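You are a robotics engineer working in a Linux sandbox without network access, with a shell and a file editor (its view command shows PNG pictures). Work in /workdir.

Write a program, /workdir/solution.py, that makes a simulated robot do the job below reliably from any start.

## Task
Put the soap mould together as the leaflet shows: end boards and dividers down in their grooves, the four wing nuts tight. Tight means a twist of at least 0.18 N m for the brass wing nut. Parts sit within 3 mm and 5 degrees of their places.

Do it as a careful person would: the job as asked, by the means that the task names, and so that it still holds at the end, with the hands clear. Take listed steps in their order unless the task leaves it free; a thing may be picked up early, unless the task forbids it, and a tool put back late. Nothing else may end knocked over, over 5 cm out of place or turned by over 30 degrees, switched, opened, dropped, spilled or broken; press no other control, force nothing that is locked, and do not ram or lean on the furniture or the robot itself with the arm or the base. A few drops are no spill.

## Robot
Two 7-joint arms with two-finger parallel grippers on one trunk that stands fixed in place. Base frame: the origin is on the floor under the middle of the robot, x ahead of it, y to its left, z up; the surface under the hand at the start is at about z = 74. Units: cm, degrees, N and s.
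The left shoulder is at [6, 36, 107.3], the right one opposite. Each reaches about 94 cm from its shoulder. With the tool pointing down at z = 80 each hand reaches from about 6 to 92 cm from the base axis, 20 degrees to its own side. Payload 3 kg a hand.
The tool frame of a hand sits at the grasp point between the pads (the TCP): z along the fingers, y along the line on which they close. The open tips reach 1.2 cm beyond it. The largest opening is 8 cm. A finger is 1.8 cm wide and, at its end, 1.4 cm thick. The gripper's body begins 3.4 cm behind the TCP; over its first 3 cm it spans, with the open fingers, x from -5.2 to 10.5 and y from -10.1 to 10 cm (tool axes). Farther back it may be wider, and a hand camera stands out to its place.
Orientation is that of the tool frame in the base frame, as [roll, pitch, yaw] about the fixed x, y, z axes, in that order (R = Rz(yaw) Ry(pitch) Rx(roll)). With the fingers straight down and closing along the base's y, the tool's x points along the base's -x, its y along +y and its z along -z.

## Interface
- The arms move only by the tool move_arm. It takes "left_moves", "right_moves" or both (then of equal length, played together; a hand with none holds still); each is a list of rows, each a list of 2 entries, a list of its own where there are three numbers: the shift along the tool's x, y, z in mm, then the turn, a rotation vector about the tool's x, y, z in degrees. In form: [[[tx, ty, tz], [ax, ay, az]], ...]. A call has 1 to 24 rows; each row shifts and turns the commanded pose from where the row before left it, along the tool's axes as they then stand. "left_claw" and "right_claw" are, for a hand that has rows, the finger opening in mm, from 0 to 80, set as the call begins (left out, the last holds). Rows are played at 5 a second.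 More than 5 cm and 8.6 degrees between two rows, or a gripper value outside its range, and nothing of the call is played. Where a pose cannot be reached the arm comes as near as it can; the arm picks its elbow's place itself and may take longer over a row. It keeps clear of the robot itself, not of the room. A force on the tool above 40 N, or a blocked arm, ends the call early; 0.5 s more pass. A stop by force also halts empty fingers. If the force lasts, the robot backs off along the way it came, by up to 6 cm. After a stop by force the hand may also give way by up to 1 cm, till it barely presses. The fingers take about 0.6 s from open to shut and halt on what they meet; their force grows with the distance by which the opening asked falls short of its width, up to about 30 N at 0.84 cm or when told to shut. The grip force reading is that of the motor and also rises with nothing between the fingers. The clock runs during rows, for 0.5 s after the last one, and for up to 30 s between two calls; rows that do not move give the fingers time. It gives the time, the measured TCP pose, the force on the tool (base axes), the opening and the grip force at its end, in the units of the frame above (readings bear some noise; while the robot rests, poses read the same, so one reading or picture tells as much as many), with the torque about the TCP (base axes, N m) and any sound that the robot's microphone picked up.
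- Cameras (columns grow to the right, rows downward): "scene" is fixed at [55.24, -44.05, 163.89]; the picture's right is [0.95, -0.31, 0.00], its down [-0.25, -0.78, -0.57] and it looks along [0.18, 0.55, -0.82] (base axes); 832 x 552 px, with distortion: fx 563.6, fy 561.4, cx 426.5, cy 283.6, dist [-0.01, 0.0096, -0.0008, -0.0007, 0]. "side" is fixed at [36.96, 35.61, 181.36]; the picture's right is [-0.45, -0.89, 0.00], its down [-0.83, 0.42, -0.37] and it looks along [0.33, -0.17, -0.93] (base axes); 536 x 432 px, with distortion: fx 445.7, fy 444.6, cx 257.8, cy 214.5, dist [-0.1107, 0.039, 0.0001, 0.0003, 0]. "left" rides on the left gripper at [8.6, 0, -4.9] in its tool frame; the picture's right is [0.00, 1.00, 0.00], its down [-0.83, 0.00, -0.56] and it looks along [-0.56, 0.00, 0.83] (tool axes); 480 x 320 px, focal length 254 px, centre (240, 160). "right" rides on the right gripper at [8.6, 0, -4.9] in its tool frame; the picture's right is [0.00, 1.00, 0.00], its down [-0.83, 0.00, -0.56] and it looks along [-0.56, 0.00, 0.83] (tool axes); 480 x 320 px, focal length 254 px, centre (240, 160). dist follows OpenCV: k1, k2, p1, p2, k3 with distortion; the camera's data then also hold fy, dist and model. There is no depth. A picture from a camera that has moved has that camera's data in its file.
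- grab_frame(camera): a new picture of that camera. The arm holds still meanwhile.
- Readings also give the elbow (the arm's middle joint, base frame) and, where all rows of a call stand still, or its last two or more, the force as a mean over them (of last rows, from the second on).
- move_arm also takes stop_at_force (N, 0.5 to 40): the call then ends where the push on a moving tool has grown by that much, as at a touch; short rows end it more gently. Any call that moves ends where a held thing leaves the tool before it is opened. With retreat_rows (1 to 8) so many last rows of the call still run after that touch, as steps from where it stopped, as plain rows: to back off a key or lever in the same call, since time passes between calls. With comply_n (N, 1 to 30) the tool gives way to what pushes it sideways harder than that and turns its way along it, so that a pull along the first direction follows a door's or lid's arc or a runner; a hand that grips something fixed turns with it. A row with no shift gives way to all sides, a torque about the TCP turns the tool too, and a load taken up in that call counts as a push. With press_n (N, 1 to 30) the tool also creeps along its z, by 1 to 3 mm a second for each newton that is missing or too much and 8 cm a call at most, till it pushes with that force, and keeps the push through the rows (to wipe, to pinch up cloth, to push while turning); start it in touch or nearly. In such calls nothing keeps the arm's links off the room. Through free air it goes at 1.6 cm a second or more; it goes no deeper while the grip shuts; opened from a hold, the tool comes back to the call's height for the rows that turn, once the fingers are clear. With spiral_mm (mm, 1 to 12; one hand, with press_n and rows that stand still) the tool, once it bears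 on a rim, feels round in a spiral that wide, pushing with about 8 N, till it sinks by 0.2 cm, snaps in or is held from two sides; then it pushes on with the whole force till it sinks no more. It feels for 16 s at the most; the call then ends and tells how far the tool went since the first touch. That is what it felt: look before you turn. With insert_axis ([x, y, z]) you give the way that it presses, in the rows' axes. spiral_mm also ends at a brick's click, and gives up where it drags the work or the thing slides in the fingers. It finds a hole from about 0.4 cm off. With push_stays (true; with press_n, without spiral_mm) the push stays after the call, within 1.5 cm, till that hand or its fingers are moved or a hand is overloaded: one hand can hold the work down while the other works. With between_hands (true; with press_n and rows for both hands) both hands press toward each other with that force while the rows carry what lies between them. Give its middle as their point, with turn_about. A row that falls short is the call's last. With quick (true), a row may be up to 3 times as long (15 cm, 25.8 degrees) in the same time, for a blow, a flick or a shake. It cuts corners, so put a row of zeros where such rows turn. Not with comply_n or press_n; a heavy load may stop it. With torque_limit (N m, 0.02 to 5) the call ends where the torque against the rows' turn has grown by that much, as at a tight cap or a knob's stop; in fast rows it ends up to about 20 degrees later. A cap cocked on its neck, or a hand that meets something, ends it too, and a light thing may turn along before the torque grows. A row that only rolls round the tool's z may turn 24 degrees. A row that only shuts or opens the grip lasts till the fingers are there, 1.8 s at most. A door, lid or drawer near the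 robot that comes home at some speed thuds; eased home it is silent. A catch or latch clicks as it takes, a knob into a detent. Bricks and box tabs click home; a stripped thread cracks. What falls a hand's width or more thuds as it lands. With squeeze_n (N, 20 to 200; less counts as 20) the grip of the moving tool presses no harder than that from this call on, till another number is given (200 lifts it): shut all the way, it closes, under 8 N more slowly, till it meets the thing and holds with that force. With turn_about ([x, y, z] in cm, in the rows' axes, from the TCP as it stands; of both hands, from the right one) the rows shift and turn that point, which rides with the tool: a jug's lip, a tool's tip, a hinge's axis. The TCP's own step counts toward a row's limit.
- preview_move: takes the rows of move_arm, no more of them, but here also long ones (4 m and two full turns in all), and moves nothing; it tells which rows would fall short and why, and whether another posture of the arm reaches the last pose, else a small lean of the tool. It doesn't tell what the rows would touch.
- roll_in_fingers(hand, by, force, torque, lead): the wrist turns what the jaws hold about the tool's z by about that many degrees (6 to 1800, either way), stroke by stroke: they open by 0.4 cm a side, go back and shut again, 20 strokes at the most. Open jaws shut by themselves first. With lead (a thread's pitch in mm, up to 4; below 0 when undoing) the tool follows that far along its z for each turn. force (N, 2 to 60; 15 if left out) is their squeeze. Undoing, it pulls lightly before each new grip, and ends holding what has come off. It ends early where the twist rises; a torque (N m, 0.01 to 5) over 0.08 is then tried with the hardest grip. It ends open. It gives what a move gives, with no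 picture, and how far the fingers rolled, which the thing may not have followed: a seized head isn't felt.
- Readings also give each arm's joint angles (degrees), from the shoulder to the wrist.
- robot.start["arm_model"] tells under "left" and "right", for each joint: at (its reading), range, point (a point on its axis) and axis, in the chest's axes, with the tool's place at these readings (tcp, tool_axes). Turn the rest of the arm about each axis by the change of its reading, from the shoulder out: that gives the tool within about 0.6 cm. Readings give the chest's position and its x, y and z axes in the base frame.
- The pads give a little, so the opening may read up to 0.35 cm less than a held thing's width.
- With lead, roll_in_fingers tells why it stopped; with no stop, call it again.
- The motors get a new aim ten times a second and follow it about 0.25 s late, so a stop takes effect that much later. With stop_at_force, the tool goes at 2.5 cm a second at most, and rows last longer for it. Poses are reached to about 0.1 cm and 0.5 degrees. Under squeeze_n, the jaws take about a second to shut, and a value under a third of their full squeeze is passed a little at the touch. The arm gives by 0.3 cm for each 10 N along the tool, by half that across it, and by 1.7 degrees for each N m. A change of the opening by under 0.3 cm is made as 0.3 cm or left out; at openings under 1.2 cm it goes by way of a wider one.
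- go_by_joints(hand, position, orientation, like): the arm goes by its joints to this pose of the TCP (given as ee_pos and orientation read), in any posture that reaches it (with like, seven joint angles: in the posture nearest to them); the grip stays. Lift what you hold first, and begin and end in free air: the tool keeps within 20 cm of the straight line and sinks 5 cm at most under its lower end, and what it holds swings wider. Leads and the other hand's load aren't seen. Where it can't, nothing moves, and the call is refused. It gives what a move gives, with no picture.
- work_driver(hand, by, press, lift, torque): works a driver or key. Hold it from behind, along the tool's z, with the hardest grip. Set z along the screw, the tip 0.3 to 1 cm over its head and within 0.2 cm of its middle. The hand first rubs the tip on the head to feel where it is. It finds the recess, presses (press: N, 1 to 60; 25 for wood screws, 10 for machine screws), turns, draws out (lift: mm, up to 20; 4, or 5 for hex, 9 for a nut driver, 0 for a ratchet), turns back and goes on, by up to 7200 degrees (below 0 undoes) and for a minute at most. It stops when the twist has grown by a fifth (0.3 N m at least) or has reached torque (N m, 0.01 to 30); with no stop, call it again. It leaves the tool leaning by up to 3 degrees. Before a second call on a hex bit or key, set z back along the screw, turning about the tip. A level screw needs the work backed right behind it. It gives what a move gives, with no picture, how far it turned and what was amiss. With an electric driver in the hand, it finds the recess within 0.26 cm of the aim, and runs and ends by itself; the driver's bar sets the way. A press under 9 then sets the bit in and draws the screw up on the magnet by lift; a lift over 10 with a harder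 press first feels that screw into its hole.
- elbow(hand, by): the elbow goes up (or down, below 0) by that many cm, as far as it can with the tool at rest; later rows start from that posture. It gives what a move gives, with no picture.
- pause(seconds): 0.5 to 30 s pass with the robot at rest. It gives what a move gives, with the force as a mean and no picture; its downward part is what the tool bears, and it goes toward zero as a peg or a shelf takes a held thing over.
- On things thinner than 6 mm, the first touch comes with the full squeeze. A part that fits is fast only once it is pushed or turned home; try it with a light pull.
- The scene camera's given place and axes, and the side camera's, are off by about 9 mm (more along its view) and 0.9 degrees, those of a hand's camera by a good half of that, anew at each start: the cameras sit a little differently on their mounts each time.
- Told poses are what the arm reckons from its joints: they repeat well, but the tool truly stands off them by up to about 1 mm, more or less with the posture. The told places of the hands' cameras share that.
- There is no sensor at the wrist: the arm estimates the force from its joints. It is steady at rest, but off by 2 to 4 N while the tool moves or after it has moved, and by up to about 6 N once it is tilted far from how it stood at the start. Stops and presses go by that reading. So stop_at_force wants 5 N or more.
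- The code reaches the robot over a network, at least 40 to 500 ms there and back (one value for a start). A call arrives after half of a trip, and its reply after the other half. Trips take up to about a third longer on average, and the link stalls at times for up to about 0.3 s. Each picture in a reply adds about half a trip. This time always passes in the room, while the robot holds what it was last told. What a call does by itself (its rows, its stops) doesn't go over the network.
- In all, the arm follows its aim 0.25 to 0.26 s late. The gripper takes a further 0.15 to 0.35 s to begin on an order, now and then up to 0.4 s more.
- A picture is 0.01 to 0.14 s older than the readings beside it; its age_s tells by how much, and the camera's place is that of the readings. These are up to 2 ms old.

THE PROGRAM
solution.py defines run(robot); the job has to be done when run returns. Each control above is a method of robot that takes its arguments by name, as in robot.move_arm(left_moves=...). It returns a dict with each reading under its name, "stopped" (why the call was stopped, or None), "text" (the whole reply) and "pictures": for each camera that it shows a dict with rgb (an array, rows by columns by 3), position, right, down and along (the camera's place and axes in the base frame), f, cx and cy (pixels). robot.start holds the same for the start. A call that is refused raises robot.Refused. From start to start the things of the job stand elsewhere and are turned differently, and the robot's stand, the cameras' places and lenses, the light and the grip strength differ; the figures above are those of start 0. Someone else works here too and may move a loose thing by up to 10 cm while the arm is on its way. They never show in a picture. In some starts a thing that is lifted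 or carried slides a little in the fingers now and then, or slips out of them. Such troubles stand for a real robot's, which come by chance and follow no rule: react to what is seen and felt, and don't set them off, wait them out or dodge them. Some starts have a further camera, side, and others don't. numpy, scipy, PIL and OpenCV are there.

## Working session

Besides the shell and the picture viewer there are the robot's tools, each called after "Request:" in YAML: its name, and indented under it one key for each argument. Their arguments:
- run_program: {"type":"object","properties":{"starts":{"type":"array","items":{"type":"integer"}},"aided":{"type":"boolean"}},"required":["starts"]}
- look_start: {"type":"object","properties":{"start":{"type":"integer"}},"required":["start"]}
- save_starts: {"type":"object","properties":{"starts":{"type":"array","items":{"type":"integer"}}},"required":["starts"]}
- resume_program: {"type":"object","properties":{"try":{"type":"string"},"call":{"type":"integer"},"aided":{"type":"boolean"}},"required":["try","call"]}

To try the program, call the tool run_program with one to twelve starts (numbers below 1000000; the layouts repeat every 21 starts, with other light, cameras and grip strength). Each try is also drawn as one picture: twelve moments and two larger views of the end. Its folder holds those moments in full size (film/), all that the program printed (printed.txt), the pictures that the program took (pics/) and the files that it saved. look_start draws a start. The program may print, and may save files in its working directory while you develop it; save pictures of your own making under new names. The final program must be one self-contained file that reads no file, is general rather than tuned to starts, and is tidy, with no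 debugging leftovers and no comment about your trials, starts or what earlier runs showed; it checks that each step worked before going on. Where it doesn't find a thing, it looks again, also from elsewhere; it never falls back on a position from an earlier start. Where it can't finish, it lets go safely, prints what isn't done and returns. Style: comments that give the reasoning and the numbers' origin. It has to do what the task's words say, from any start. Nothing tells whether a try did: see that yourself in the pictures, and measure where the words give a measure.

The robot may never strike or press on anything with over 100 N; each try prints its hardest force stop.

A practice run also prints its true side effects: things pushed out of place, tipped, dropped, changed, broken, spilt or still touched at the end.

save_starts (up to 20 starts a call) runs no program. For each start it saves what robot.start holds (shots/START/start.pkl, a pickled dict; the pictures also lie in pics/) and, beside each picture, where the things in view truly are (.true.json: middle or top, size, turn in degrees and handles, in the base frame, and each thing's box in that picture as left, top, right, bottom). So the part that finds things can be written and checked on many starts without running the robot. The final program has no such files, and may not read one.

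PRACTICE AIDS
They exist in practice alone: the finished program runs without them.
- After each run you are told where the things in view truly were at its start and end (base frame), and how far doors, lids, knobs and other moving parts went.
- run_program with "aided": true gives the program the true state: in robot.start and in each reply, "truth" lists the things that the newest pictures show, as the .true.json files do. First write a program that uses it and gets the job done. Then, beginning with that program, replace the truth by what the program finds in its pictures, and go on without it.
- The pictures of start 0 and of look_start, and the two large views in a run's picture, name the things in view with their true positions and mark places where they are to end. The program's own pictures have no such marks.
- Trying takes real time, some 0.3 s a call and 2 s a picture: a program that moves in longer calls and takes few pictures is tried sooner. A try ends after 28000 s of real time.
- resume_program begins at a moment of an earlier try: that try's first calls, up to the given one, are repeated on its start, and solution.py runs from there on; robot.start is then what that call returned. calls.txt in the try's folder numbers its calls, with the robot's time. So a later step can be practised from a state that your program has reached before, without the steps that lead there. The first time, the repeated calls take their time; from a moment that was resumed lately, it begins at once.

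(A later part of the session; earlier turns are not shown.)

```bash
cd /workdir && cat src/i_job.py
```

```text
# ---------------------------------------------------------------- the job
# x, y, z, yaw and tilt of the views. They differ in place, height and yaw, as the calibration needs.
SURVEY = {
    'left': [(60, 14, 108, 0, 8), (64, 36, 110, 0, 8), (60, 58, 108, 0, 8), (70, 50, 104, -90, 15),
             (68, 34, 102, -160, 20), (66, 26, 92, -160, 10), (66, 26, 92, -45, 0), (68, 24, 92, 70, 0),
             (68, 24, 103, 70, 10)],
    'right': [(62, -38, 108, 0, 8), (62, -14, 108, 0, 8), (68, -30, 104, 90, 15), (68, -14, 102, 170, 20),
              (66, -10, 92, 170, 10), (66, -10, 92, 60, 0), (68, -14, 92, -55, 0), (68, -16, 103, -55, 10)],
}
TILTS = (0, 5, -5, 10, -10, 15, 20, 25, 30, 35, 40)


def top_grips(shape):
    """Grips on the top of a standing part, the least leaning first."""
    # An end board is held high so that the fingers' links pass the divider next to it.
    depth, yaw, width, play = {SIDE: (0.7, 0, SIDE_SIZE[1], 0.6), END: (0.2, 90, END_SIZE[0], 0.35),
                               DIVIDER: (0.6, 90, DIVIDER_SIZE[0], 0.6), NUT: (0.25, 90, NUT_SPAN, 0.5)}[shape]
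    return [Grip(Pose([0, 0, shape.high[2] - depth], down(yaw + flip, tilt)), width, play)
            for tilt in TILTS for flip in (0, 180)]


# A lying nut is stood up by turning it about its wing tips. So near the table the hand can lean from
# 34 degrees toward its camera to 56 away from it. That leaves 24 of the nut's 114 degrees, and
# from up to 35 it tips onto its face by itself.
NUT_PICK_TILT, NUT_PLACE_TILT = -34.0, 56.0


def lying_grip(nut, yaw, tilt):
    """A grip on a nut that lies like this: across its wing tips at yaw 90 or 270, else on its middle."""
    if yaw % 180 == 90:
        return Grip(nut.inverse() @ skimming(nut(WING_TIP), down(nut.yaw + yaw, tilt)), NUT_SPAN, 0.5)
    # The pads may land on the wings or pass between them, so the width is not known.
    return Grip(nut.inverse() @ skimming(nut([0, 0, 1.0]), down(nut.yaw + yaw, tilt)), 2.0, 1.3 if yaw % 180 else 0.85, spread=1.9)


def fallen_grips(board):
    """Grips on a board that lies or leans anyhow: on its faces, or on two of its edges."""
    shape, pose = board.shape, board.pose
    thickness, _, height = shape.high - shape.low
    # Its whole width would leave the fingers no play, so across it only a divider's tab is held.
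    # Between the pads that tab reads 3 mm narrower than other things of its width.
    spans = [(0, thickness)] + [(1, TAB_WIDTH - 0.3)] * (shape is DIVIDER) + [(2, height)]
    grips = []
    for tilt, (axis, width), side in itertools.product((0, -20, 20, -30, 30, 40, 50), spans, (1, -1)):
        closing = side * pose.R[:, axis]
        if abs(closing[2]) > 0.7:
            continue
        ahead = unit(closing[2] * closing - UP)
        R = np.c_[np.cross(closing, ahead), closing, ahead] @ turn([0, tilt, 0])
        if axis == 0:
            # The TCP goes 6 mm past the first edge that it meets, on a line through the middle or beside it.
            starts = [board.middle + R @ [beside, 0, -9] for beside in (0, 1.2, -1.2, 2.4, -2.4)]
            tools = [Pose(start + (cast(start, R.T[2:], [(shape, pose)])[0][0] + 0.6) * R[:, 2], R) for start in starts]
        elif axis == 2 or R[:, 2] @ pose.R[:, 2] < 0.1:
            point = board.middle if axis == 2 else pose([0, 0, height - TAB_HEIGHT / 2])
            # The fingers go down past it if there is room, else to just over what it lies on.
            levels = {max(TABLE, point[2] - thickness / 2 - below) for below in (0.7, 0.0, -0.1)}
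            tools = [skimming(point, R, level) for level in sorted(levels)]
        else:
            tools = []
        grips += [Grip(pose.inverse() @ tool, width, 0.7) for tool in tools]
    return grips


class Job(Hands):
    def __init__(self, robot):
        super().__init__(robot)
        self.tight = set()

    def survey(self, aside):
        """Finds all parts from the views of both hands, taken that much farther to the left."""
        views = []
        for arm in self.arms[::-1]:
            self.use(arm)
            own = []
            for x, y, z, yaw, tilt in SURVEY[arm.name]:
                arm.travel(Pose([x, y + aside, z], down(yaw, tilt)), claw=8.0)
                own.append(arm.look())
            if not arm.camera.seated and arm.camera.calibrate(own) < 100:
                raise Failed(f'the {arm.name} camera could not be calibrated')
            views += own
        self.bench.find_all(views)
        self.tight &= set(self.bench.seated(NUT))

    def finish(self):
        """Looks and works in turn, till a look finds nothing left to do or ten rounds bring no gain."""
        idle, best = 0, 0
        while idle < 10:
            try:
                # What was missed may show from elsewhere.
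                self.survey((0, 5, -5)[idle % 3])
                if not self.left_to_do():
                    break
                self.work()
            except (Failed, self.left.robot.Refused) as reason:
                print(f'Looking again: {reason}.')
                self.let_go()
            done = sum(thing.seat is not None for thing in self.bench.things) + len(self.tight)
            idle, best = (0, done) if done > best else (idle + 1, best)
        for arm in self.arms:
            arm.park()
        print(f'Not done: {self.left_to_do()}.' if self.left_to_do() else 'The mould is together.')

    def left_to_do(self):
        counts = {f'{shape.name}(s) not in place': PARTS[shape] - len(self.bench.seated(shape))
                  for shape in (SIDE, END, DIVIDER)}
        counts['wing nut(s) not tight'] = PARTS[NUT] - len(self.tight)
        return ', '.join(f'{count} {what}' for what, count in counts.items() if count)

    def work(self):
        """The leaflet's steps in their order."""
        self.mount_sides()
        self.insert_boards(END)
        self.insert_boards(DIVIDER)
        self.fit_nuts()

    def need(self, shape):
        loose = self.bench.loose(shape)
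        if not loose:
            raise Failed(f'a {shape.name} was not found')
        return loose

    # ------------------------------------------------------------ the base
    def bring_base_near(self, shape):
        """Slides the base till the hands reach the places for these parts; True if anything was moved.

        The sides stand on the left, the boards on the right, and the nuts lie mostly on the left.
        """
        bench = self.bench
        sides = [(self.left, side_seat(k).p) for k in (0, 1)]
        boards = [(self.right, board_seat(k).p) for k in (0, 5)]
        studs = [(self.left, stud) for stud in STUDS]
        task = {SIDE: sides + boards, NUT: studs}.get(shape, boards)
        for moves in range(9):
            route = BaseRoute(bench, self.arms)
            # The first side makes a firm handle to steer by, so its seat alone has to be reached.
            handle = bool(bench.seated(SIDE))
            if not handle:
                task = [max(sides, key=lambda pair: spare_reach(bench.state, [pair]))]
            if spare_reach(bench.state, task) > (0.0 if handle else 1.0):
                return moves > 0
            wishes = [(200, lambda states: spare_reach(states, task)), (60, lambda states: spare_reach(states, studs))]
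            self.move_base(*(handle and route.steered(wishes) or self.plan_drag(route, task)))
        raise Failed('the base could not be brought within reach')

    def move_base(self, arm, grip, states):
        """Follows a route, unless a nut has to be put aside first; True if it did."""
        if self.clear_way(states):
            return False
        if not self.slide(arm, self.bench.mould(), grip, [standing(*state) for state in states]):
            self.find_mould(arm)
        return True

    def make_room(self, thing, grips):
        """Slides the mould out of the way of a hand that is to take a thing; returns its route."""
        bench = self.bench
        relief = Relief(bench, bench.mould() + [thing])
        for strained, grip, arm in itertools.product((False, True), grips, self.arms):
            pose = thing.pose @ grip.pose
            if self.can_come_down(arm, relief, [pose], grip.opening, strained)[0]:
                points = np.r_[pose(hand_points(grip.opening)), arm.kinematics.forearm(arm.kinematics.solve([pose])[0])[0]]
                for _ in range(5):
                    route = BaseRoute(bench, self.arms)
                    plan = route.steered([(200, lambda states: route.spare_room(states, points))])
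                    if not plan or route.spare_room(plan[2][-1], points) < 0:
                        break
                    if self.move_base(*plan):
                        return plan[2]
        raise Failed(f'no hand can take the {thing.shape.name}')

    def plan_drag(self, route, task):
        relief, sides = Relief(self.bench, [self.bench.base]), self.bench.seated(SIDE)
        for stud, states in route.dragged(task):
            grips = [Grip(Pose(stud - 0.6 * UP, down(yaw, tilt)), 2 * STUD_RADIUS, 0.7)
                     for tilt in (0, 15, 30) for yaw in range(0, 360, 30) if int(stud[1] > 0) not in sides]
            for grip, arm in itertools.product(grips, self.arms):
                if self.can_come_down(arm, relief, [standing(*state) @ grip.pose for state in states[::4]], grip.opening).all():
                    return arm, grip, states
        raise Failed('no hand can move the base')

    def clear_way(self, states):
        """Puts aside a nut that the base would run into or end beside; False if no hand can take such a nut."""
        for nut in self.bench.loose(NUT):
            distances = base_distance(states, nut.middle)
            if (distances.min() < 3.0 or distances[-1] < 6.0) and self.move_nut(nut, states):
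                return True
        return False

    def find_mould(self, arm):
        """Looks for the mould from higher up, with or without a load in the hand."""
        views, middle = [], self.bench.base.pose.p
        for swing in (-40, 0, 40):
            bearing = heading(middle - arm.kinematics.shoulder)
            # From 16 cm short of it the camera has the mould in the middle of its picture.
            place = np.clip(middle + turn([0, 0, bearing + swing]) @ [-4, 0, 0], [self.bench.front + 7, -40, 0], [70, 40, 0])
            arm.travel(Pose(place + 97 * UP, turn([0, 0, bearing + swing - arm.aim.tool_yaw]) @ arm.aim.R))
            views.append(arm.look())
        self.bench.follow_mould(views, arm.name)

    def over_mould(self, arm, seat):
        """Carries the load to a pose in the base's frame, following the mould if someone has moved it."""
        for _ in range(3):
            goal = self.bench.base.pose @ seat @ arm.load.pose.inverse()
            if not arm.kinematics.reaches(goal):
                raise Failed('the mould is out of reach')
            arm.travel(goal)
            if self.sees(arm, self.bench.mould()):
                return
            self.find_mould(arm)
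        raise Failed('the mould keeps moving')

    # ------------------------------------------------------------ sides and boards
    def mount_sides(self):
        bench = self.bench
        while free := sorted({0, 1} - set(bench.seated(SIDE))):
            self.bring_base_near(SIDE)
            loose = self.need(SIDE)
            plans = {(side, k): self.choose(side, top_grips(SIDE), [bench.base.pose @ side_seat(k)], self.arms)
                     for side in loose for k in free}

            def lean(pair):
                return plans[pair][1].lean if plans[pair] else 99
            # Which side goes where decides how far the hand has to lean.
            pairs = min((list(zip(loose, seats)) for seats in itertools.permutations(free)),
                        key=lambda pairs: sum(map(lean, pairs)))
            side, k = min(pairs, key=lambda pair: (lean(pair), self.left.kinematics.radius(bench.base.pose(side_seat(pair[1]).p))))
            if not plans[side, k]:
                self.fetch_side(side)
                continue
            arm, grip, _ = plans[side, k]
            self.take(arm, side, grip)
            self.insert(arm, k, side_seat(k), STUD_TOP - FLOOR, lambda view: bench.base.pose @ side_seat(k))

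    def fetch_side(self, side):
        """Slides a side nearer by one end, where no hand can lift it by its middle."""
        bench, arm = self.bench, self.left
        relief, rim = Relief(bench, [side]), side.pose(SIDE.points)
        shifts = np.insert(np.r_[circle(0, 0, 10.0), circle(0, 0, 5.0)], 2, 0, axis=1)
        grips = [Grip(grip.pose.shifted([x, 0, 0]), grip.width) for grip in top_grips(SIDE) for x in (0, 6, -6, 11, -11)]
        for shift in sorted(shifts, key=lambda shift: arm.kinematics.radius(side.pose.p + shift))[:9]:
            way = np.linspace(0, 1, 11)[:, None] * shift
            swept = rim + way[2:, None]
            if relief.at(relief.room, swept).min() > 0.3 and bench.inside(swept[-1]).min() > 0:
                for grip in grips:
                    if self.can_come_down(arm, relief, [side.pose.shifted(by) @ grip.pose for by in way[::5]], grip.opening).all():
                        if not self.slide(arm, [side], grip, [side.pose.shifted(by) for by in way]):
                            raise Failed('the side did not follow the hand')
                        return
        raise Failed('no hand can bring the side to its place')

    def insert_boards(self, shape):
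        bench = self.bench
        for _ in range(16):
            if len(bench.seated(shape)) == PARTS[shape]:
                return
            self.bring_base_near(shape)
            # A fallen board comes first; one that lies on the mould is in the way even before its turn.
            fallen = [board for board in bench.loose(END) + bench.loose(DIVIDER)
                      if board.pose.lean > 6 and (board.shape is shape or board.middle[2] > FLOOR)]
            boards = [max(fallen, key=lambda board: board.middle[2])] if fallen else self.need(shape)
            if not (boards[0].shape is shape and self.insert_board(boards) or self.move_board(boards[0])):
                self.make_room(boards[0], fallen_grips(boards[0]))
        raise Failed(f'the {shape.name}s are not all in')

    def insert_board(self, boards):
        """Takes one of these like boards straight to its grooves; False if no hand can."""
        bench, shape = self.bench, boards[0].shape
        seats = [(k, board_seat(k) @ way) for k in range(6) if BOARDS[k] is shape and k not in bench.seated(shape)
                 for way in (Pose(), HALF_TURN)]
        grips, short = top_grips(shape), 0.0
        if boards[0].pose.lean > 6:
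            # The hand then leans so far that it has to let go with the board only 2 cm in its grooves.
            grips, short = sorted((grip for grip in fallen_grips(boards[0]) if grip.lean < 65), key=lambda grip: grip.lean), 3.2
        goals = [bench.base.pose @ seat.raised(short) for _, seat in seats]
        plans = [(plan, board) for board in boards if (plan := self.choose(board, grips, goals, self.arms[::-1]))]
        if plans:
            # The board that needs most lean has the first choice of grooves.
            (arm, grip, goal), board = max(plans, key=lambda pair: pair[0][1].lean)
            k, seat = seats[goals.index(goal)]
            self.take(arm, board, grip)
            self.insert(arm, k, seat, SIDE_SIZE[2], lambda view: self.between_grooves(arm, view, k) @ Pose(R=seat.R), short)
        return bool(plans)

    def move_board(self, board):
        """Sets a board on the bare table, better placed for the next grip; False if no hand can."""
        grips = fallen_grips(board)
        places = [place for hand in self.arms[::-1] for place in self.spots(board, hand, 30)]
        # An end board is stood upright, or first on its short edge. A divider is too thin to stand safely.
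        edges = [0] + [90, -90] * bool(abs(board.pose.R[2, 1]) < 0.95) if board.shape is END else []
        ways = [(turn([angle, 0, 0]), 0.0) for angle in edges]
        # Else it is turned round and let go of as it lies, from as low as the hand can go.
        for R, drop in ways + [(turn([0, 0, 150]) @ board.pose.R, drop) for drop in (1.0, 5.0)]:
            rest = resting(board.shape, np.zeros(2), R)
            for grip in grips:
                tool = rest @ grip.pose
                short = max(0.0, TABLE + 0.03 - tool(hand_points(grip.opening))[:, 2].min())
                if short <= drop and np.linalg.norm(tool.tool_lean) < 72:
                    if self.carry(board, [grip], [place @ rest.raised(short) for place in places]):
                        return True
        return False

    def between_grooves(self, arm, view, k):
        """Where a board belongs, from its two grooves as they stand: the sides have play on the studs."""
        ends = []
        for seat, side in sorted(self.bench.seated(SIDE).items()):
            fit([side], [view], self.bench.scene(arm.name), (0.05, 0.05, 0.0, 0.0, 0.0, 0.15), (0.2, 0.15))
            ends.append(side.pose([GROOVE_X[k] * (1, -1)[seat], 0, 0]))
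        return Pose(np.mean(ends, 0), turn([0, 0, heading(ends[1] - ends[0]) - 90]))

    def insert(self, arm, k, seat, depth, place, short=0.0):
        """Slides the load down its studs or grooves, which are `depth` long, and lets go `short` of their end."""
        bench, thing = self.bench, arm.load
        self.over_mould(arm, seat.raised(depth + 2.2))

        def over_seat(view):
            self.relook(arm, bench.mould(), view=view)
            return place(view).raised(depth + 0.3)
        # The holes and grooves take it from 1.5 mm off; if it catches, it is felt in with a wobble.
        for wobble in (0.0, 0.2, 0.3, 0.2, 0.35):
            self.line_up(arm, over_seat)
            top = arm.aim
            if self.enter(arm, wobble):
                bottom = arm.aim.at_height(top.p[2] - depth - 0.45 + short)
                arm.move(bottom, step=0.4, settle=1, stop_at_force=10)
                if arm.pose.distance(bottom) < 0.8:
                    break
            arm.move(top.raised(0.4), step=0.4)
        else:
            raise Failed(f'the {thing.shape.name} did not go in')
        self.release(arm)
        # Let go of, it slides the rest of the way by its weight.
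        thing.pose = place(arm.look())
        self.relook(arm, [thing], SEATED)
        # One picture tells the height to 3 mm only; the last survey measures it from all sides.
        if not bench.sits(thing, k, 0.6):
            raise Failed(f'the {thing.shape.name} is not right down')
        thing.seat = k

    def enter(self, arm, wobble):
        """Lowers the load from 3 mm over its studs or grooves to 6 mm below that; True if both its ends followed."""
        shape, top = arm.load.shape, arm.aim
        ends = np.array([shape.low, shape.high]) * [1, 1, 0]
        before = (arm.pose @ arm.load.pose)(ends)
        # If it catches, the arm gives: 3 mm too far make 6 N. The ends circle and swing at different paces.
        poses = line(top, top.raised(-0.4), 0.15)
        for t in np.linspace(0, 1, 24) if wobble else ():
            size = wobble * min(1, 5 * t, 10 * (1 - t))
            swing = np.degrees(size / shape.high.max()) * np.sin(2 * np.pi * 2.2 * t)
            shift = turn([0, 0, 360 * 3.2 * t]) @ [size, 0, -0.4 - 0.25 * t]
            poses.append(Pose(top.p + shift, turn([0, 0, swing]) @ top.R))
        arm.play(poses + line(poses[-1], top.raised(-0.9), 0.15) + [top.raised(-0.9)])
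        view = arm.look()
        self.check_load(arm, view)
        sunk = (before - (view.tool @ arm.load.pose)(ends))[:, 2]
        print('    sunk', sunk)  # DEV
        return sunk.min() > 0.58

    # ------------------------------------------------------------ nuts
    def spots(self, thing, arm, count, route=None):
        """Poses at so many bare places that this arm reaches with ease, off the base's route; the best first."""
        bench = self.bench
        xy = bench.fine.xy[::10, ::10].reshape(-1, 2)
        relief, radius = Relief(bench, [thing]), arm.kinematics.radius(xy)
        route = np.array([bench.state]) if route is None else route
        distance = base_distance(route[:, None], xy).min(0)
        able = (relief.at(relief.room, xy) > 5) & (bench.inside(xy) > 7) & (radius > 52) & (radius < 75) & (distance > 6)
        # The hand's body reaches 11 cm to either side, so nearer to the mould it may have no room.
        best = xy[able][np.argsort(np.maximum(distance, 120 - 9 * distance)[able])]
        return [Pose.flat(x, y, 0, yaw) for x, y in best[:count] for yaw in range(0, 360, 30)]

    def move_nut(self, nut, route=None):
        """Takes a nut one step nearer to standing where a hand can take it from above; False if no hand can."""
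        for hand in self.arms:
            places = self.spots(nut, hand, 150, route)
            if nut.pose.lean < 20:
                arm = self.carry(nut, top_grips(NUT), [place.raised(TABLE) for place in places])
            else:
                arm = places and (self.stand_nut(nut, places) or self.lay_nut(nut, places, hand))
            if arm:
                self.bench.things.remove(nut)
                self.bench.find_nuts([arm.look()], [nut.pose])
                return True
        return False

    def stand_nut(self, nut, places):
        """Only pads that face the wing tips can stand it up."""
        turning = lying_grip(nut.pose, 90, NUT_PICK_TILT)
        tilt = min(NUT_PLACE_TILT, NUT_PICK_TILT + nut.pose.lean - 10)
        stood = resting(NUT, np.zeros(2), down(0, tilt) @ turning.pose.R.T)
        stood = stood.raised(max(0.1, TABLE + 0.05 - (stood @ turning.pose)(BODY)[:, 2].min()))
        return self.carry(nut, [turning], [place @ stood for place in places])

    def lay_nut(self, nut, places, hand):
        """Lays a nut where that hand can stand it up, even if it lands a little turned."""
        relief, turning = Relief(self.bench, [nut]), lying_grip(nut.pose, 90, NUT_PICK_TILT)
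        goals = [place @ nut.pose.shifted(nut.middle * [-1, -1, 0]) for place in places]
        for swing in (-15, 15):
            grip = (nut.pose.inverse() @ Pose(nut.middle, turn([0, 0, swing])) @ nut.pose.shifted(-nut.middle)) @ turning.pose
            able = self.can_come_down(hand, relief, [goal @ grip for goal in goals], turning.opening + 0.8)
            goals = list(itertools.compress(goals, able))
        grips = self.any_grips(nut)
        return self.carry(nut, grips, goals) or self.carry(nut, grips, goals, strained=True)

    def any_grips(self, nut):
        """All ways to take a nut, the surest first."""
        if nut.pose.lean < 20:
            return top_grips(NUT)
        ways = [(yaw + flip, tilt) for yaw in (90, 0, 20, -20, 45, -45, 70, -70)
                for tilt in (0, 10, -10, 20, -20, 30) for flip in (0, 180)]
        # The hand gets farthest when it leans by 45 degrees straight away from its shoulder.
        ways += [(heading(nut.middle - arm.kinematics.shoulder) + 180 + yaw - nut.pose.yaw, tilt)
                 for tilt in (35, 40, 45, 50) for yaw in (0, 10, -10) for arm in self.arms]
        return [lying_grip(nut.pose, yaw, tilt) for yaw, tilt in ways]

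    def fit_nuts(self):
        bench = self.bench
        for _ in range(40):
            if len(self.tight) == 4:
                return
            begun = set(bench.seated(NUT)) - self.tight
            # The nut that was moved last is seen through first.
            nuts = [] if begun else sorted(self.need(NUT)[::-1], key=lambda nut: nut.pose.lean > 20)
            ready = [(arm, nut, grip) for arm in self.arms for nut in nuts if nut.pose.lean < 20 for grip in top_grips(NUT)[:2]
                     if self.can_come_down(arm, Relief(bench, [nut]), [nut.pose @ grip.pose], grip.opening)[0]]
            if (begun or ready) and self.bring_base_near(NUT):
                continue
            if begun:
                self.screw_down(self.left, min(begun))
                continue
            # The left hand reaches all studs, so those nearest the right one are kept for last.
            free = sorted({0, 1, 2, 3} - self.tight, key=lambda k: spare_reach(bench.state, [(self.right, STUDS[k])]))
            ready = [(plan, k) for plan in ready for k in free if spare_reach(bench.state, [(plan[0], STUDS[k])]) > 0]
            if ready:
                plan, k = ready[0]
                self.take(*plan)
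                self.start_thread(plan[0], k)
            elif not any(self.move_nut(nut) for nut in nuts):
                self.move_nut(nuts[0], self.make_room(nuts[0], self.any_grips(nuts[0])))
        raise Failed('the wing nuts are not all on')

    def start_thread(self, arm, k):
        """Sets the held nut on its stud and turns it, pressing lightly, till the thread has it."""
        bench, nut = self.bench, arm.load

        def over_stud(height):
            stud = bench.base.pose(STUDS[k])
            return Pose.flat(*stud + height * UP, arm.first_yaw(stud) + (Pose(R=down(0)) @ nut.pose).yaw)

        def seen_over_stud(view):
            self.relook(arm, bench.mould(), view=view)
            return over_stud(0.3)
        for _ in range(3):
            self.over_mould(arm, bench.base.pose.inverse() @ over_stud(2.5))
            self.line_up(arm, seen_over_stud)
            # The arm gives, so 3.5 mm too far press with about 7 N.
            arm.move(arm.aim.raised(-0.65), step=0.15, settle=1)
            before = arm.look().tool.p[2]
            arm.screw(bench.base.pose(STUDS[k]), 300, sink=300 / 360 * PITCH)
            tool = arm.look().tool
            print('    sank', before - tool.p[2])  # DEV
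            # Five sixths of a turn draw it down by 1 mm.
            if before - tool.p[2] > 0.06:
                arm.move(arm.aim.at_height(tool.p[2]))
                self.release(arm)
                self.relook(arm, [nut], SEATED)
                if not bench.sits(nut, k):
                    raise Failed('the wing nut did not stay on its stud')
                nut.seat = k
                return
        raise Failed('the wing nut did not take the thread')

    def screw_down(self, arm, k):
        """Turns a nut half a turn at a time till it is tight.

        The pads close on its body, so that their edges bear on the wings: held by its
        wing tips it slides out at about 0.35 N m.
        """
        bench = self.bench
        nut = bench.seated(NUT)[k]

        def grip():
            first = arm.first_yaw(nut.pose.p)
            return Pose([*nut.pose.p[:2], RIM + 1.5], down(first - (first - nut.pose.yaw) % 180))
        self.use(arm).travel(grip().raised(6), claw=NUT_SPAN + 1.2)
        self.relook(arm, bench.mould())
        self.relook(arm, [nut], SEATED)
        arm.travel(grip().raised(3))
        self.lower(arm, grip())
        arm.hold, twist = Grip(Pose(), NUT_SPAN), 0.0
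        # The stud stands 7 mm over the rim, which makes 11 half turns.
        for _ in range(15):
            if not 0.2 < arm.grip(0, rows=5) < 1.9:
                raise Failed('the fingers missed the wing nut')
            slack = arm.torque[2]
            # While the hand turns, the reading wavers by 0.3 N m.
            free = arm.screw(arm.aim.p, min(180, arm.turn_left()), torque_limit=0.42)
            # A stop lets go of the twist. It is built up again, 0.1 N m a step, to a
            # safe margin over the 0.18 asked for; at 0.9 the mould would turn on the table.
            for _ in range(0 if free else 8):
                if arm.torque[2] - slack > 0.45 or arm.turn_left() < 0:
                    break
                arm.screw(arm.aim.p, 6)
            # What the reading loses as the fingers open is the twist that the nut bore.
            twist = arm.torque[2]
            arm.grip(NUT_SPAN + 1.2)
            twist -= arm.torque[2]
            print('    twist', twist, free)  # DEV
            if not free and twist > 0.3:
                break
            # Under load the wings lag 15 degrees behind the pads.
            arm.roll(-15 * (not free) - 180 * (arm.turn_left() < 110))
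        arm.hold = None
        arm.move(arm.aim.raised(7), step=2.0)
        nut.pose = Pose.flat(*nut.pose.p[:2], RIM, arm.aim.tool_yaw + 15)
        self.relook(arm, [nut], (0.2, 0.2, 0.3, 0.5, 0.5, 15.0))
        if twist <= 0.3 or nut.pose.p[2] > RIM + 0.3:
            raise Failed('the wing nut did not come tight')
        self.tight.add(k)


def run(robot):
    Job(robot).finish()
```

```bash
cd /workdir && cat src/h_job.py; cat dev/harness.py; cat dev/ed.py
```

```text
# ---------------------------------------------------------------- handling
def between_pads(shape, pose):
    """The pose in the tool frame once the pads have centred a thing and turned it square to them."""
    axis = pose.R[:, np.abs(pose.R[1]).argmax()]
    pose = Pose(R=turn(np.degrees(np.cross(axis * np.sign(axis[1]), [0, 1, 0])))) @ pose
    return pose.shifted([0, -pose(shape.middle)[1], 0])


def resting(shape, xy, R, level=TABLE):
    """The pose, turned by R, at which a shape's middle is over xy and its lowest point at that level."""
    lowest = (np.concatenate(shape.corners) @ R[2]).min()
    return Pose(np.append(xy - (R @ shape.middle)[:2], level - lowest), R)


def skimming(point, R, level=TABLE):
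    """The tool's pose that has a low point between the pads, their lowest corner 0.8 mm over that level."""
    height = level + 0.08 - 1.25 * R[2, 2] + 0.9 * abs(R[2, 0])
    # The more the hand leans, the nearer the point has to be to that corner.
    x = -np.clip(1.2 * R[2, 0], -0.6, 0.6)
    return Pose(point - R @ [x, 0, (point[2] - height - x * R[2, 0]) / R[2, 2]], R)


class Grip:
    """The tool's pose in a thing's frame, and the thing's width between the pads."""

    def __init__(self, pose, width, play=0.6, spread=0.0):
        self.pose, self.width, self.spread = pose, width, spread
        # How far the fingers lean when the thing is upright.
        self.lean = np.linalg.norm(pose.tool_lean)
        # Under 1.2 cm the fingers go by way of a wider opening.
        self.opening = min(max(width + 2 * play, 1.4), 8.0)

    def holds(self, opening):
        """The pads give, so the opening reads up to 0.35 cm less than the width."""
        return max(self.width - 0.37 - self.spread, 0.1) < opening < self.width + 0.15 + self.spread


class Hands:
    """Takes, carries and sets down things."""

    def __init__(self, robot):
        self.arms = self.left, self.right = Arm(robot, 'left'), Arm(robot, 'right')
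        self.bench = Bench()
        self.unfinished = []  # the grips, as (arm, pose), that did not end with the thing set down

    def use(self, arm):
        """The arms work one at a time; the other waits beside the robot."""
        for other in self.arms:
            other.skyline = max([SKYLINE] + [solid[:, 2].max() for thing in self.bench.scene() for solid in thing.solids()])
            if other is not arm or arm.astray:
                other.park()
        return arm

    @staticmethod
    def can_come_down(arm, relief, poses, opening, strained=False):
        """For each pose, whether the arm reaches it and the hand has room on its way down to it."""
        able = relief.admits(poses, opening) if poses else np.zeros(0, bool)
        for rise in (0.0, 9.0):
            if able.any():
                q, stretch = arm.kinematics.solve([pose.raised(rise) for pose in itertools.compress(poses, able)])
                able[able] = arm.kinematics.within(q, stretch, strained) & relief.admits_arm(arm.kinematics.forearm(q))
        return able

    def choose(self, thing, grips, goals, arms, strained=False):
        """The first grip, with an arm and a goal, that serves both to take the thing and to put it there.

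        One that has gone wrong in that very place comes last, and is given up after the second time.
        """
        def failures(grip, arm):
            return sum(other is arm and pose.near(thing.pose @ grip.pose, 1.0, 12.0) for other, pose in self.unfinished)
        relief = Relief(self.bench, [thing])
        for grip, arm in sorted(itertools.product(grips, arms), key=lambda pair: failures(*pair)):
            if failures(grip, arm) < 2 and self.can_come_down(arm, relief, [thing.pose @ grip.pose], grip.opening, strained)[0]:
                for first in range(0, len(goals), 200):
                    some = goals[first:first + 200]
                    able = self.can_come_down(arm, relief, [goal @ grip.pose for goal in some], grip.opening)
                    if able.any():
                        return arm, grip, some[able.argmax()]
        return None

    def sees(self, arm, things, freedom=STANDING, view=None):
        """Fits things to a new picture; someone may have moved them since they were last seen."""
        poses = [thing.pose for thing in things]
        share = fit(things, [view or arm.look()], self.bench.scene(arm.name), freedom, SEARCHING[1:])
        if share > (STILL_THERE if things[0].pose.near(poses[0], 0.4, 3.0) else FOUND):
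            return True
        for thing, pose in zip(things, poses):
            thing.pose = pose
        return False

    def relook(self, arm, things, freedom=STANDING, view=None):
        if not self.sees(arm, things, freedom, view):
            raise Failed(f'the {things[0].shape.name} is not where it was')

    def lower(self, arm, goal, within=0.3):
        """Straight to a pose that should be free, feeling for what may be in the way."""
        arm.move(goal, step=0.5, settle=1, stop_at_force=10)
        if arm.pose.distance(goal) > within:
            raise Failed(f'the {arm.name} hand met something at {np.round(arm.pose.p, 1)}')

    def close_on(self, arm, things, grip):
        """Grips the first of some things that stand together."""
        thing = things[0]
        # From 6 cm up the camera sees the thing ahead of the fingers.
        self.use(arm).travel((thing.pose @ grip.pose).raised(6), claw=grip.opening)
        view = arm.look()
        if thing.racked:
            self.relook(arm, self.bench.rack(), view=view)
        self.relook(arm, things, view=view)
        goal = thing.pose @ grip.pose
        self.unfinished.append((arm, goal))
        # The last stretch runs along the pads, for a board that leans.
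        closing = goal.R[:, 1]
        arm.move(goal.shifted(4 * unit(UP - closing[2] * closing)))
        self.lower(arm, goal)
        arm.hold = grip
        # A finger that passes between a nut's wings is pushed up; in small steps the arm has time to give.
        for opening in (2.2, 1.8, 1.4) if grip.spread else ():
            arm.grip(opening, rows=2)
        if not grip.holds(arm.grip(0, rows=6)) or arm.stopped:
            raise Failed(f'the fingers missed the {thing.shape.name}')

    def take(self, arm, thing, grip):
        self.close_on(arm, [thing], grip)
        view = arm.look()
        held = view.tool.inverse() @ thing.pose
        arm.load, arm.origin = thing, thing.pose
        thing.pose = arm.gripped = held if grip.spread else between_pads(thing.shape, held)
        thing.holder, thing.racked = arm.name, False
        arm.sighted = self.sight(arm, view, arm.gripped)
        # A board that has fallen into the mould may be jammed in a groove; a stiff pull would lift the side too.
        if arm.origin.lean > 6 and arm.origin(thing.shape.middle)[2] > FLOOR:
            if not arm.move(arm.aim.raised(4.8), step=0.2, comply_n=2):
                raise Failed(f'the {thing.shape.name} did not come free')
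            arm.aim = arm.look().tool

    def sight(self, arm, view, guess):
        """The load's pose in the tool frame as one picture gives it; it is free to slide and pivot on the pads."""
        thing = Thing(arm.load.shape, guess)
        thing.holder = arm.name
        scene = [other for other in self.bench.scene(arm.name) if other is not arm.load]
        fit([thing], [view], scene, (0.4, 0.03, 0.4, 0.3, 3.0, 0.3), (0.6, 0.3, 0.15, 0.15))
        return thing.pose

    def release(self, arm):
        """Lets go and rises till the camera sees the thing."""
        thing = arm.load
        thing.pose = arm.look().tool @ thing.pose
        thing.holder = arm.load = None
        self.unfinished.pop()
        arm.grip(arm.hold.opening)
        arm.hold = None
        arm.move(arm.aim.raised(7), step=2.0)

    def check_load(self, arm, view):
        """Makes sure that the load is still there, and measures how it lies in the fingers."""
        thing = arm.load
        if not arm.hold.holds(arm.opening):
            raise Failed(f'the {thing.shape.name} slipped out of the fingers')
        sighted = self.sight(arm, view, arm.sighted)
        change = sighted @ arm.sighted.inverse()
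        corners = arm.gripped(np.concatenate(thing.shape.corners))
        print('    slid', thing.shape.name, np.abs(change(corners) - corners).max(0), change.p, turn_vector(change.R))  # DEV
        # A picture tells this well only for a wide part; a board held by its faces shows just an edge.
        wide = thing.shape is not NUT and abs(arm.gripped.R[1, 1]) > 0.9
        if wide and np.abs(change(corners) - corners).max() > 0.15:
            arm.gripped, arm.sighted = change @ arm.gripped, sighted
        thing.pose = arm.gripped
        fit([thing], [view], self.bench.scene(arm.name), (0.01, 0.03, 0.01, 0.3, 0.05, 0.3))

    def put_down(self, arm, goal):
        """Sets the load on the table."""
        tool = goal @ arm.hold.pose
        arm.travel(tool.raised(2))
        self.check_load(arm, arm.look())
        # It may hang a little lower in the fingers than it was taken.
        self.lower(arm, tool, within=1.0)
        self.release(arm)

    def carry(self, thing, grips, goals, strained=False):
        """Moves a thing to the first of these places on the table that it can get to; returns the arm, if any."""
        plan = self.choose(thing, grips, goals, self.arms if thing.shape is NUT else self.arms[::-1], strained)
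        if plan:
            self.take(plan[0], thing, plan[1])
            self.put_down(plan[0], plan[2])
        return plan and plan[0]

    def slide(self, arm, things, grip, poses):
        """Leads the first of some things along the table through these poses; True if they are then seen."""
        self.close_on(arm, things, grip)
        # The route holds only if no one has moved them meanwhile.
        if things[0].pose.near(poses[0], 1.0, 4.0):
            for first in range(1, len(poses), 8):
                arrived = arm.play([pose @ grip.pose for pose in poses[first:first + 8]])
                led = arm.pose @ grip.pose.inverse()
                place_together(things, standing(*led.p[:2], led.yaw))
                if not (arrived and self.sees(arm, things) and things[0].pose.near(led, 1.5, 6.0)):
                    break
        arm.grip(grip.opening)
        arm.hold = None
        arm.move(arm.aim.raised(8), step=2.5)
        return self.sees(arm, things)

    def let_go(self):
        """After a mishap: what is still held goes back where it came from, and the hands rise clear."""
        for arm in self.arms:
            arm.aim = arm.look().tool
            if arm.load and arm.hold.holds(arm.opening):
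                goal = arm.origin @ arm.load.pose.inverse()
                try:
                    arm.travel(goal.raised(2.5))
                    arm.move(goal, step=0.3, settle=1, stop_at_force=8)
                except Failed as reason:
                    print(f'Letting go here: {reason}.')
            if arm.load:
                arm.load.holder, arm.load.pose, arm.load = None, arm.origin, None
            if arm.hold:
                arm.grip(arm.hold.opening)
                arm.hold = None
            if arm.aim.p[2] < arm.skyline + 8:
                arm.move(arm.aim.at_height(arm.skyline + 9), step=1.5)

    def line_up(self, arm, place):
        """Brings the load to the pose that `place` gives for each new picture."""
        for _ in range(4):
            view = arm.look()
            self.check_load(arm, view)
            want = place(view) @ arm.load.pose.inverse()
            corners = np.concatenate(arm.load.solids())
            error = np.abs(want(corners) - view.tool(corners)).max(0)
            print('    line_up', error)  # DEV
            # The arm's own friction leaves about 0.5 mm.
            if (error < [0.07, 0.07, 0.12]).all():
                break
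            arm.move(want @ view.tool.inverse() @ arm.aim, settle=1)


# ================= dev harness
import pickle,sys,os,time,io
np.set_printoptions(precision=2,suppress=True,linewidth=200)
class Proxy:
    def __init__(s,robot,n=0): s.r=robot; s.n=n; s.start=robot.start; s.Refused=robot.Refused; s.clock=0; s.truth={}
    def __getattr__(s,k):
        f=getattr(s.r,k)
        def g(**kw):
            s.n+=1; out=f(**kw); s.clock=out.get('clock',s.clock); s.last=out
            if k=='move_arm': s.lastmove=out
            return out
        return g
SHAPES=dict(BASE=BASE,SIDE=SIDE,END=END,DIVIDER=DIVIDER,NUT=NUT,BLOCK=BLOCK)
class Pk(pickle.Pickler):
    def persistent_id(s,o):
        if isinstance(o,Proxy): return 'robot'
        if isinstance(o,Shape): return [k for k,v in SHAPES.items() if v is o][0]
        if isinstance(o,type) and globals().get(o.__name__) is o and o.__module__==__name__: return 'class:'+o.__name__
        if isinstance(o,Grid): return 'grid:%r'%o.cell
class Un(pickle.Unpickler):
    def persistent_load(s,i):
        if i=='robot': return PROXY
        if i.startswith('class:'): return globals()[i[6:]]
        if i.startswith('grid:'): return Grid(float(i[5:]))
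        return SHAPES[i]
def dump(o,f):
    with open(f,'wb') as fh: Pk(fh).dump(o)
def load(f): return Un(open(f,'rb')).load()
def checkpoint(job,tag=''):
    dump((job,PROXY.n),f'state_{PROXY.n}.pkl'); print(f'[checkpoint {PROXY.n} t={PROXY.clock}] {tag}')
def begin(robot,state=None):
    global PROXY
    PROXY=Proxy(robot)
    if state:
        job,PROXY.n=load(state); return job
    return Job(PROXY)
import traceback
VERBOSE=True; OVERLAY=True; DUMP=True
def pstr(p): return f'{p.p} r{turn_vector(p.R if p.R[2,2]>-0.3 else p.R@np.diag([-1.,1,-1]))}'
_play=Arm.play
def play(self,poses,claw=None,**o):
    ok=_play(self,poses,claw,**o)
    if VERBOSE: print(f'{PROXY.n} t{PROXY.clock} {self.name[0]} {sys._getframe(1).f_code.co_name}<{sys._getframe(2).f_code.co_name} n{len(poses)} p{self.pose.p} e{self.pose.p-poses[-1].p} F{self.force} Tz{self.torque[2]} o{self.opening} q{self.joints.round().astype(int).tolist()}'.replace(', ',',')+(f' STOP {self.stopped[:70]}' if self.stopped else '')+''.join(' SOUND '+l for l in PROXY.lastmove['text'].split('\n') if 'sound' in l.lower() or 'hear' in l.lower()))
    if ok and self.pose.distance(poses[-1])>0.7: print('SHORT',self.joints,PROXY.lastmove['text'][:700])
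    return ok
Arm.play=play
_fit=fit
def fit(things,views,scene,freedom=STANDING,reaches=TRACKING):
    if len(views)==1 and DUMP:
        v=views[0]; v2=object.__new__(View); v2.__dict__={k:x for k,x in v.__dict__.items() if k not in('colours','materials','clear','dbg')}
        v2.rgb=None; blob=io.BytesIO(); Pk(blob).dump((things,v2,scene,freedom,reaches))
        if not hasattr(v,'saved'): v.saved=PROXY.n; v.count=0; cv2.imwrite(f'v_{v.saved:04d}.png',v.rgb[...,::-1])
        open(f'v_{v.saved:04d}_{v.count}.pkl','wb').write(blob.getvalue()); v.count+=1
    before=things[0].pose; sh=_fit(things,views,scene,freedom,reaches); t=things[0]
    if len(views)==1:
        if VERBOSE: print(f'    fit {t.shape.name}{"+%d"%(len(things)-1) if len(things)>1 else ""} {"held" if t.holder else ""} share {sh:.2f} {pstr(t.pose)} d{t.pose.p-before.p} {turn_vector(t.pose.R@before.R.T)}')
        if OVERLAY:
            v=views[0]
            if not hasattr(v,'dbg'): v.dbg=cv2.resize(v.rgb,None,fx=2,fy=2,interpolation=cv2.INTER_CUBIC); v.num=PROXY.n
            for th in things:
                i,o,g=edge_offsets(v,th,[x for x in scene if x not in things]+things,0.2)
                for p,oo in zip(v.project(th.seen_from(v)(th.shape.points[i])),o):
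                    cv2.circle(v.dbg,tuple(np.round((p+.5)*2-.5).astype(int)),1,(0,255,0) if abs(oo)<1.5 else (255,0,255),-1)
            cv2.imwrite(f'fit_{v.num:04d}.jpg',v.dbg[...,::-1])
    return sh
_find_all=Bench.find_all
def find_all(self,views):
    strip=[]
    for v in views:
        v2=object.__new__(View); v2.__dict__={k:x for k,x in v.__dict__.items() if k not in('colours','materials','clear','dbg')}; strip.append(v2)
    dump((strip,self),f'survey_{PROXY.n}.pkl'); t0=time.process_time()
    try: _find_all(self,views)
    finally: print(f'survey {PROXY.n} took {time.process_time()-t0:.1f}',[(t.shape.name,t.seat,t.middle.round(1).tolist()) for t in self.things])
Bench.find_all=find_all
def _wrap(name):
    f=getattr(Job,name)
    def g(self,*a,**k):
        print(f'== {name} {PROXY.n} t={PROXY.clock}',[x.shape.name if isinstance(x,Thing) else x.name if isinstance(x,(Arm,Shape)) else x for x in a if isinstance(x,(Thing,Arm,int,Shape))])
        if name in('mount_sides','insert_boards','fit_nuts','survey') and PROXY.n>5: dump((self,PROXY.n),f'state_{PROXY.n}.pkl')
        return f(self,*a,**k)
    setattr(Job,name,g)
for _n in 'move_board insert_board make_room survey slide find_mould mount_sides insert_boards fit_nuts take insert move_nut start_thread screw_down let_go'.split(): _wrap(_n)
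_print=print; _LOG=None
def print(*a,**k):
    global _LOG
    if _LOG is None: _LOG=open('log.txt','w')
    _print(*a,file=_LOG,flush=True)
    if a and isinstance(a[0],str) and (a[0].startswith('[') or a[0].startswith('!')) or sys._getframe(1).f_code.co_name in('run','finish','let_go'): _print(*a,f'({PROXY.n})')
def sub(f,a,b):
    f='/workdir/src/'+f; s=open(f).read(); assert s.count(a)==1,(f,a,s.count(a)); open(f,'w').write(s.replace(a,b))
def between(f,a,b,new):
    f='/workdir/src/'+f; s=open(f).read(); assert s.count(a)==1,(f,a,s.count(a)); i=s.index(a); j=s.index(b,i+1) if b else len(s); open(f,'w').write(s[:i]+new+s[j:])
```

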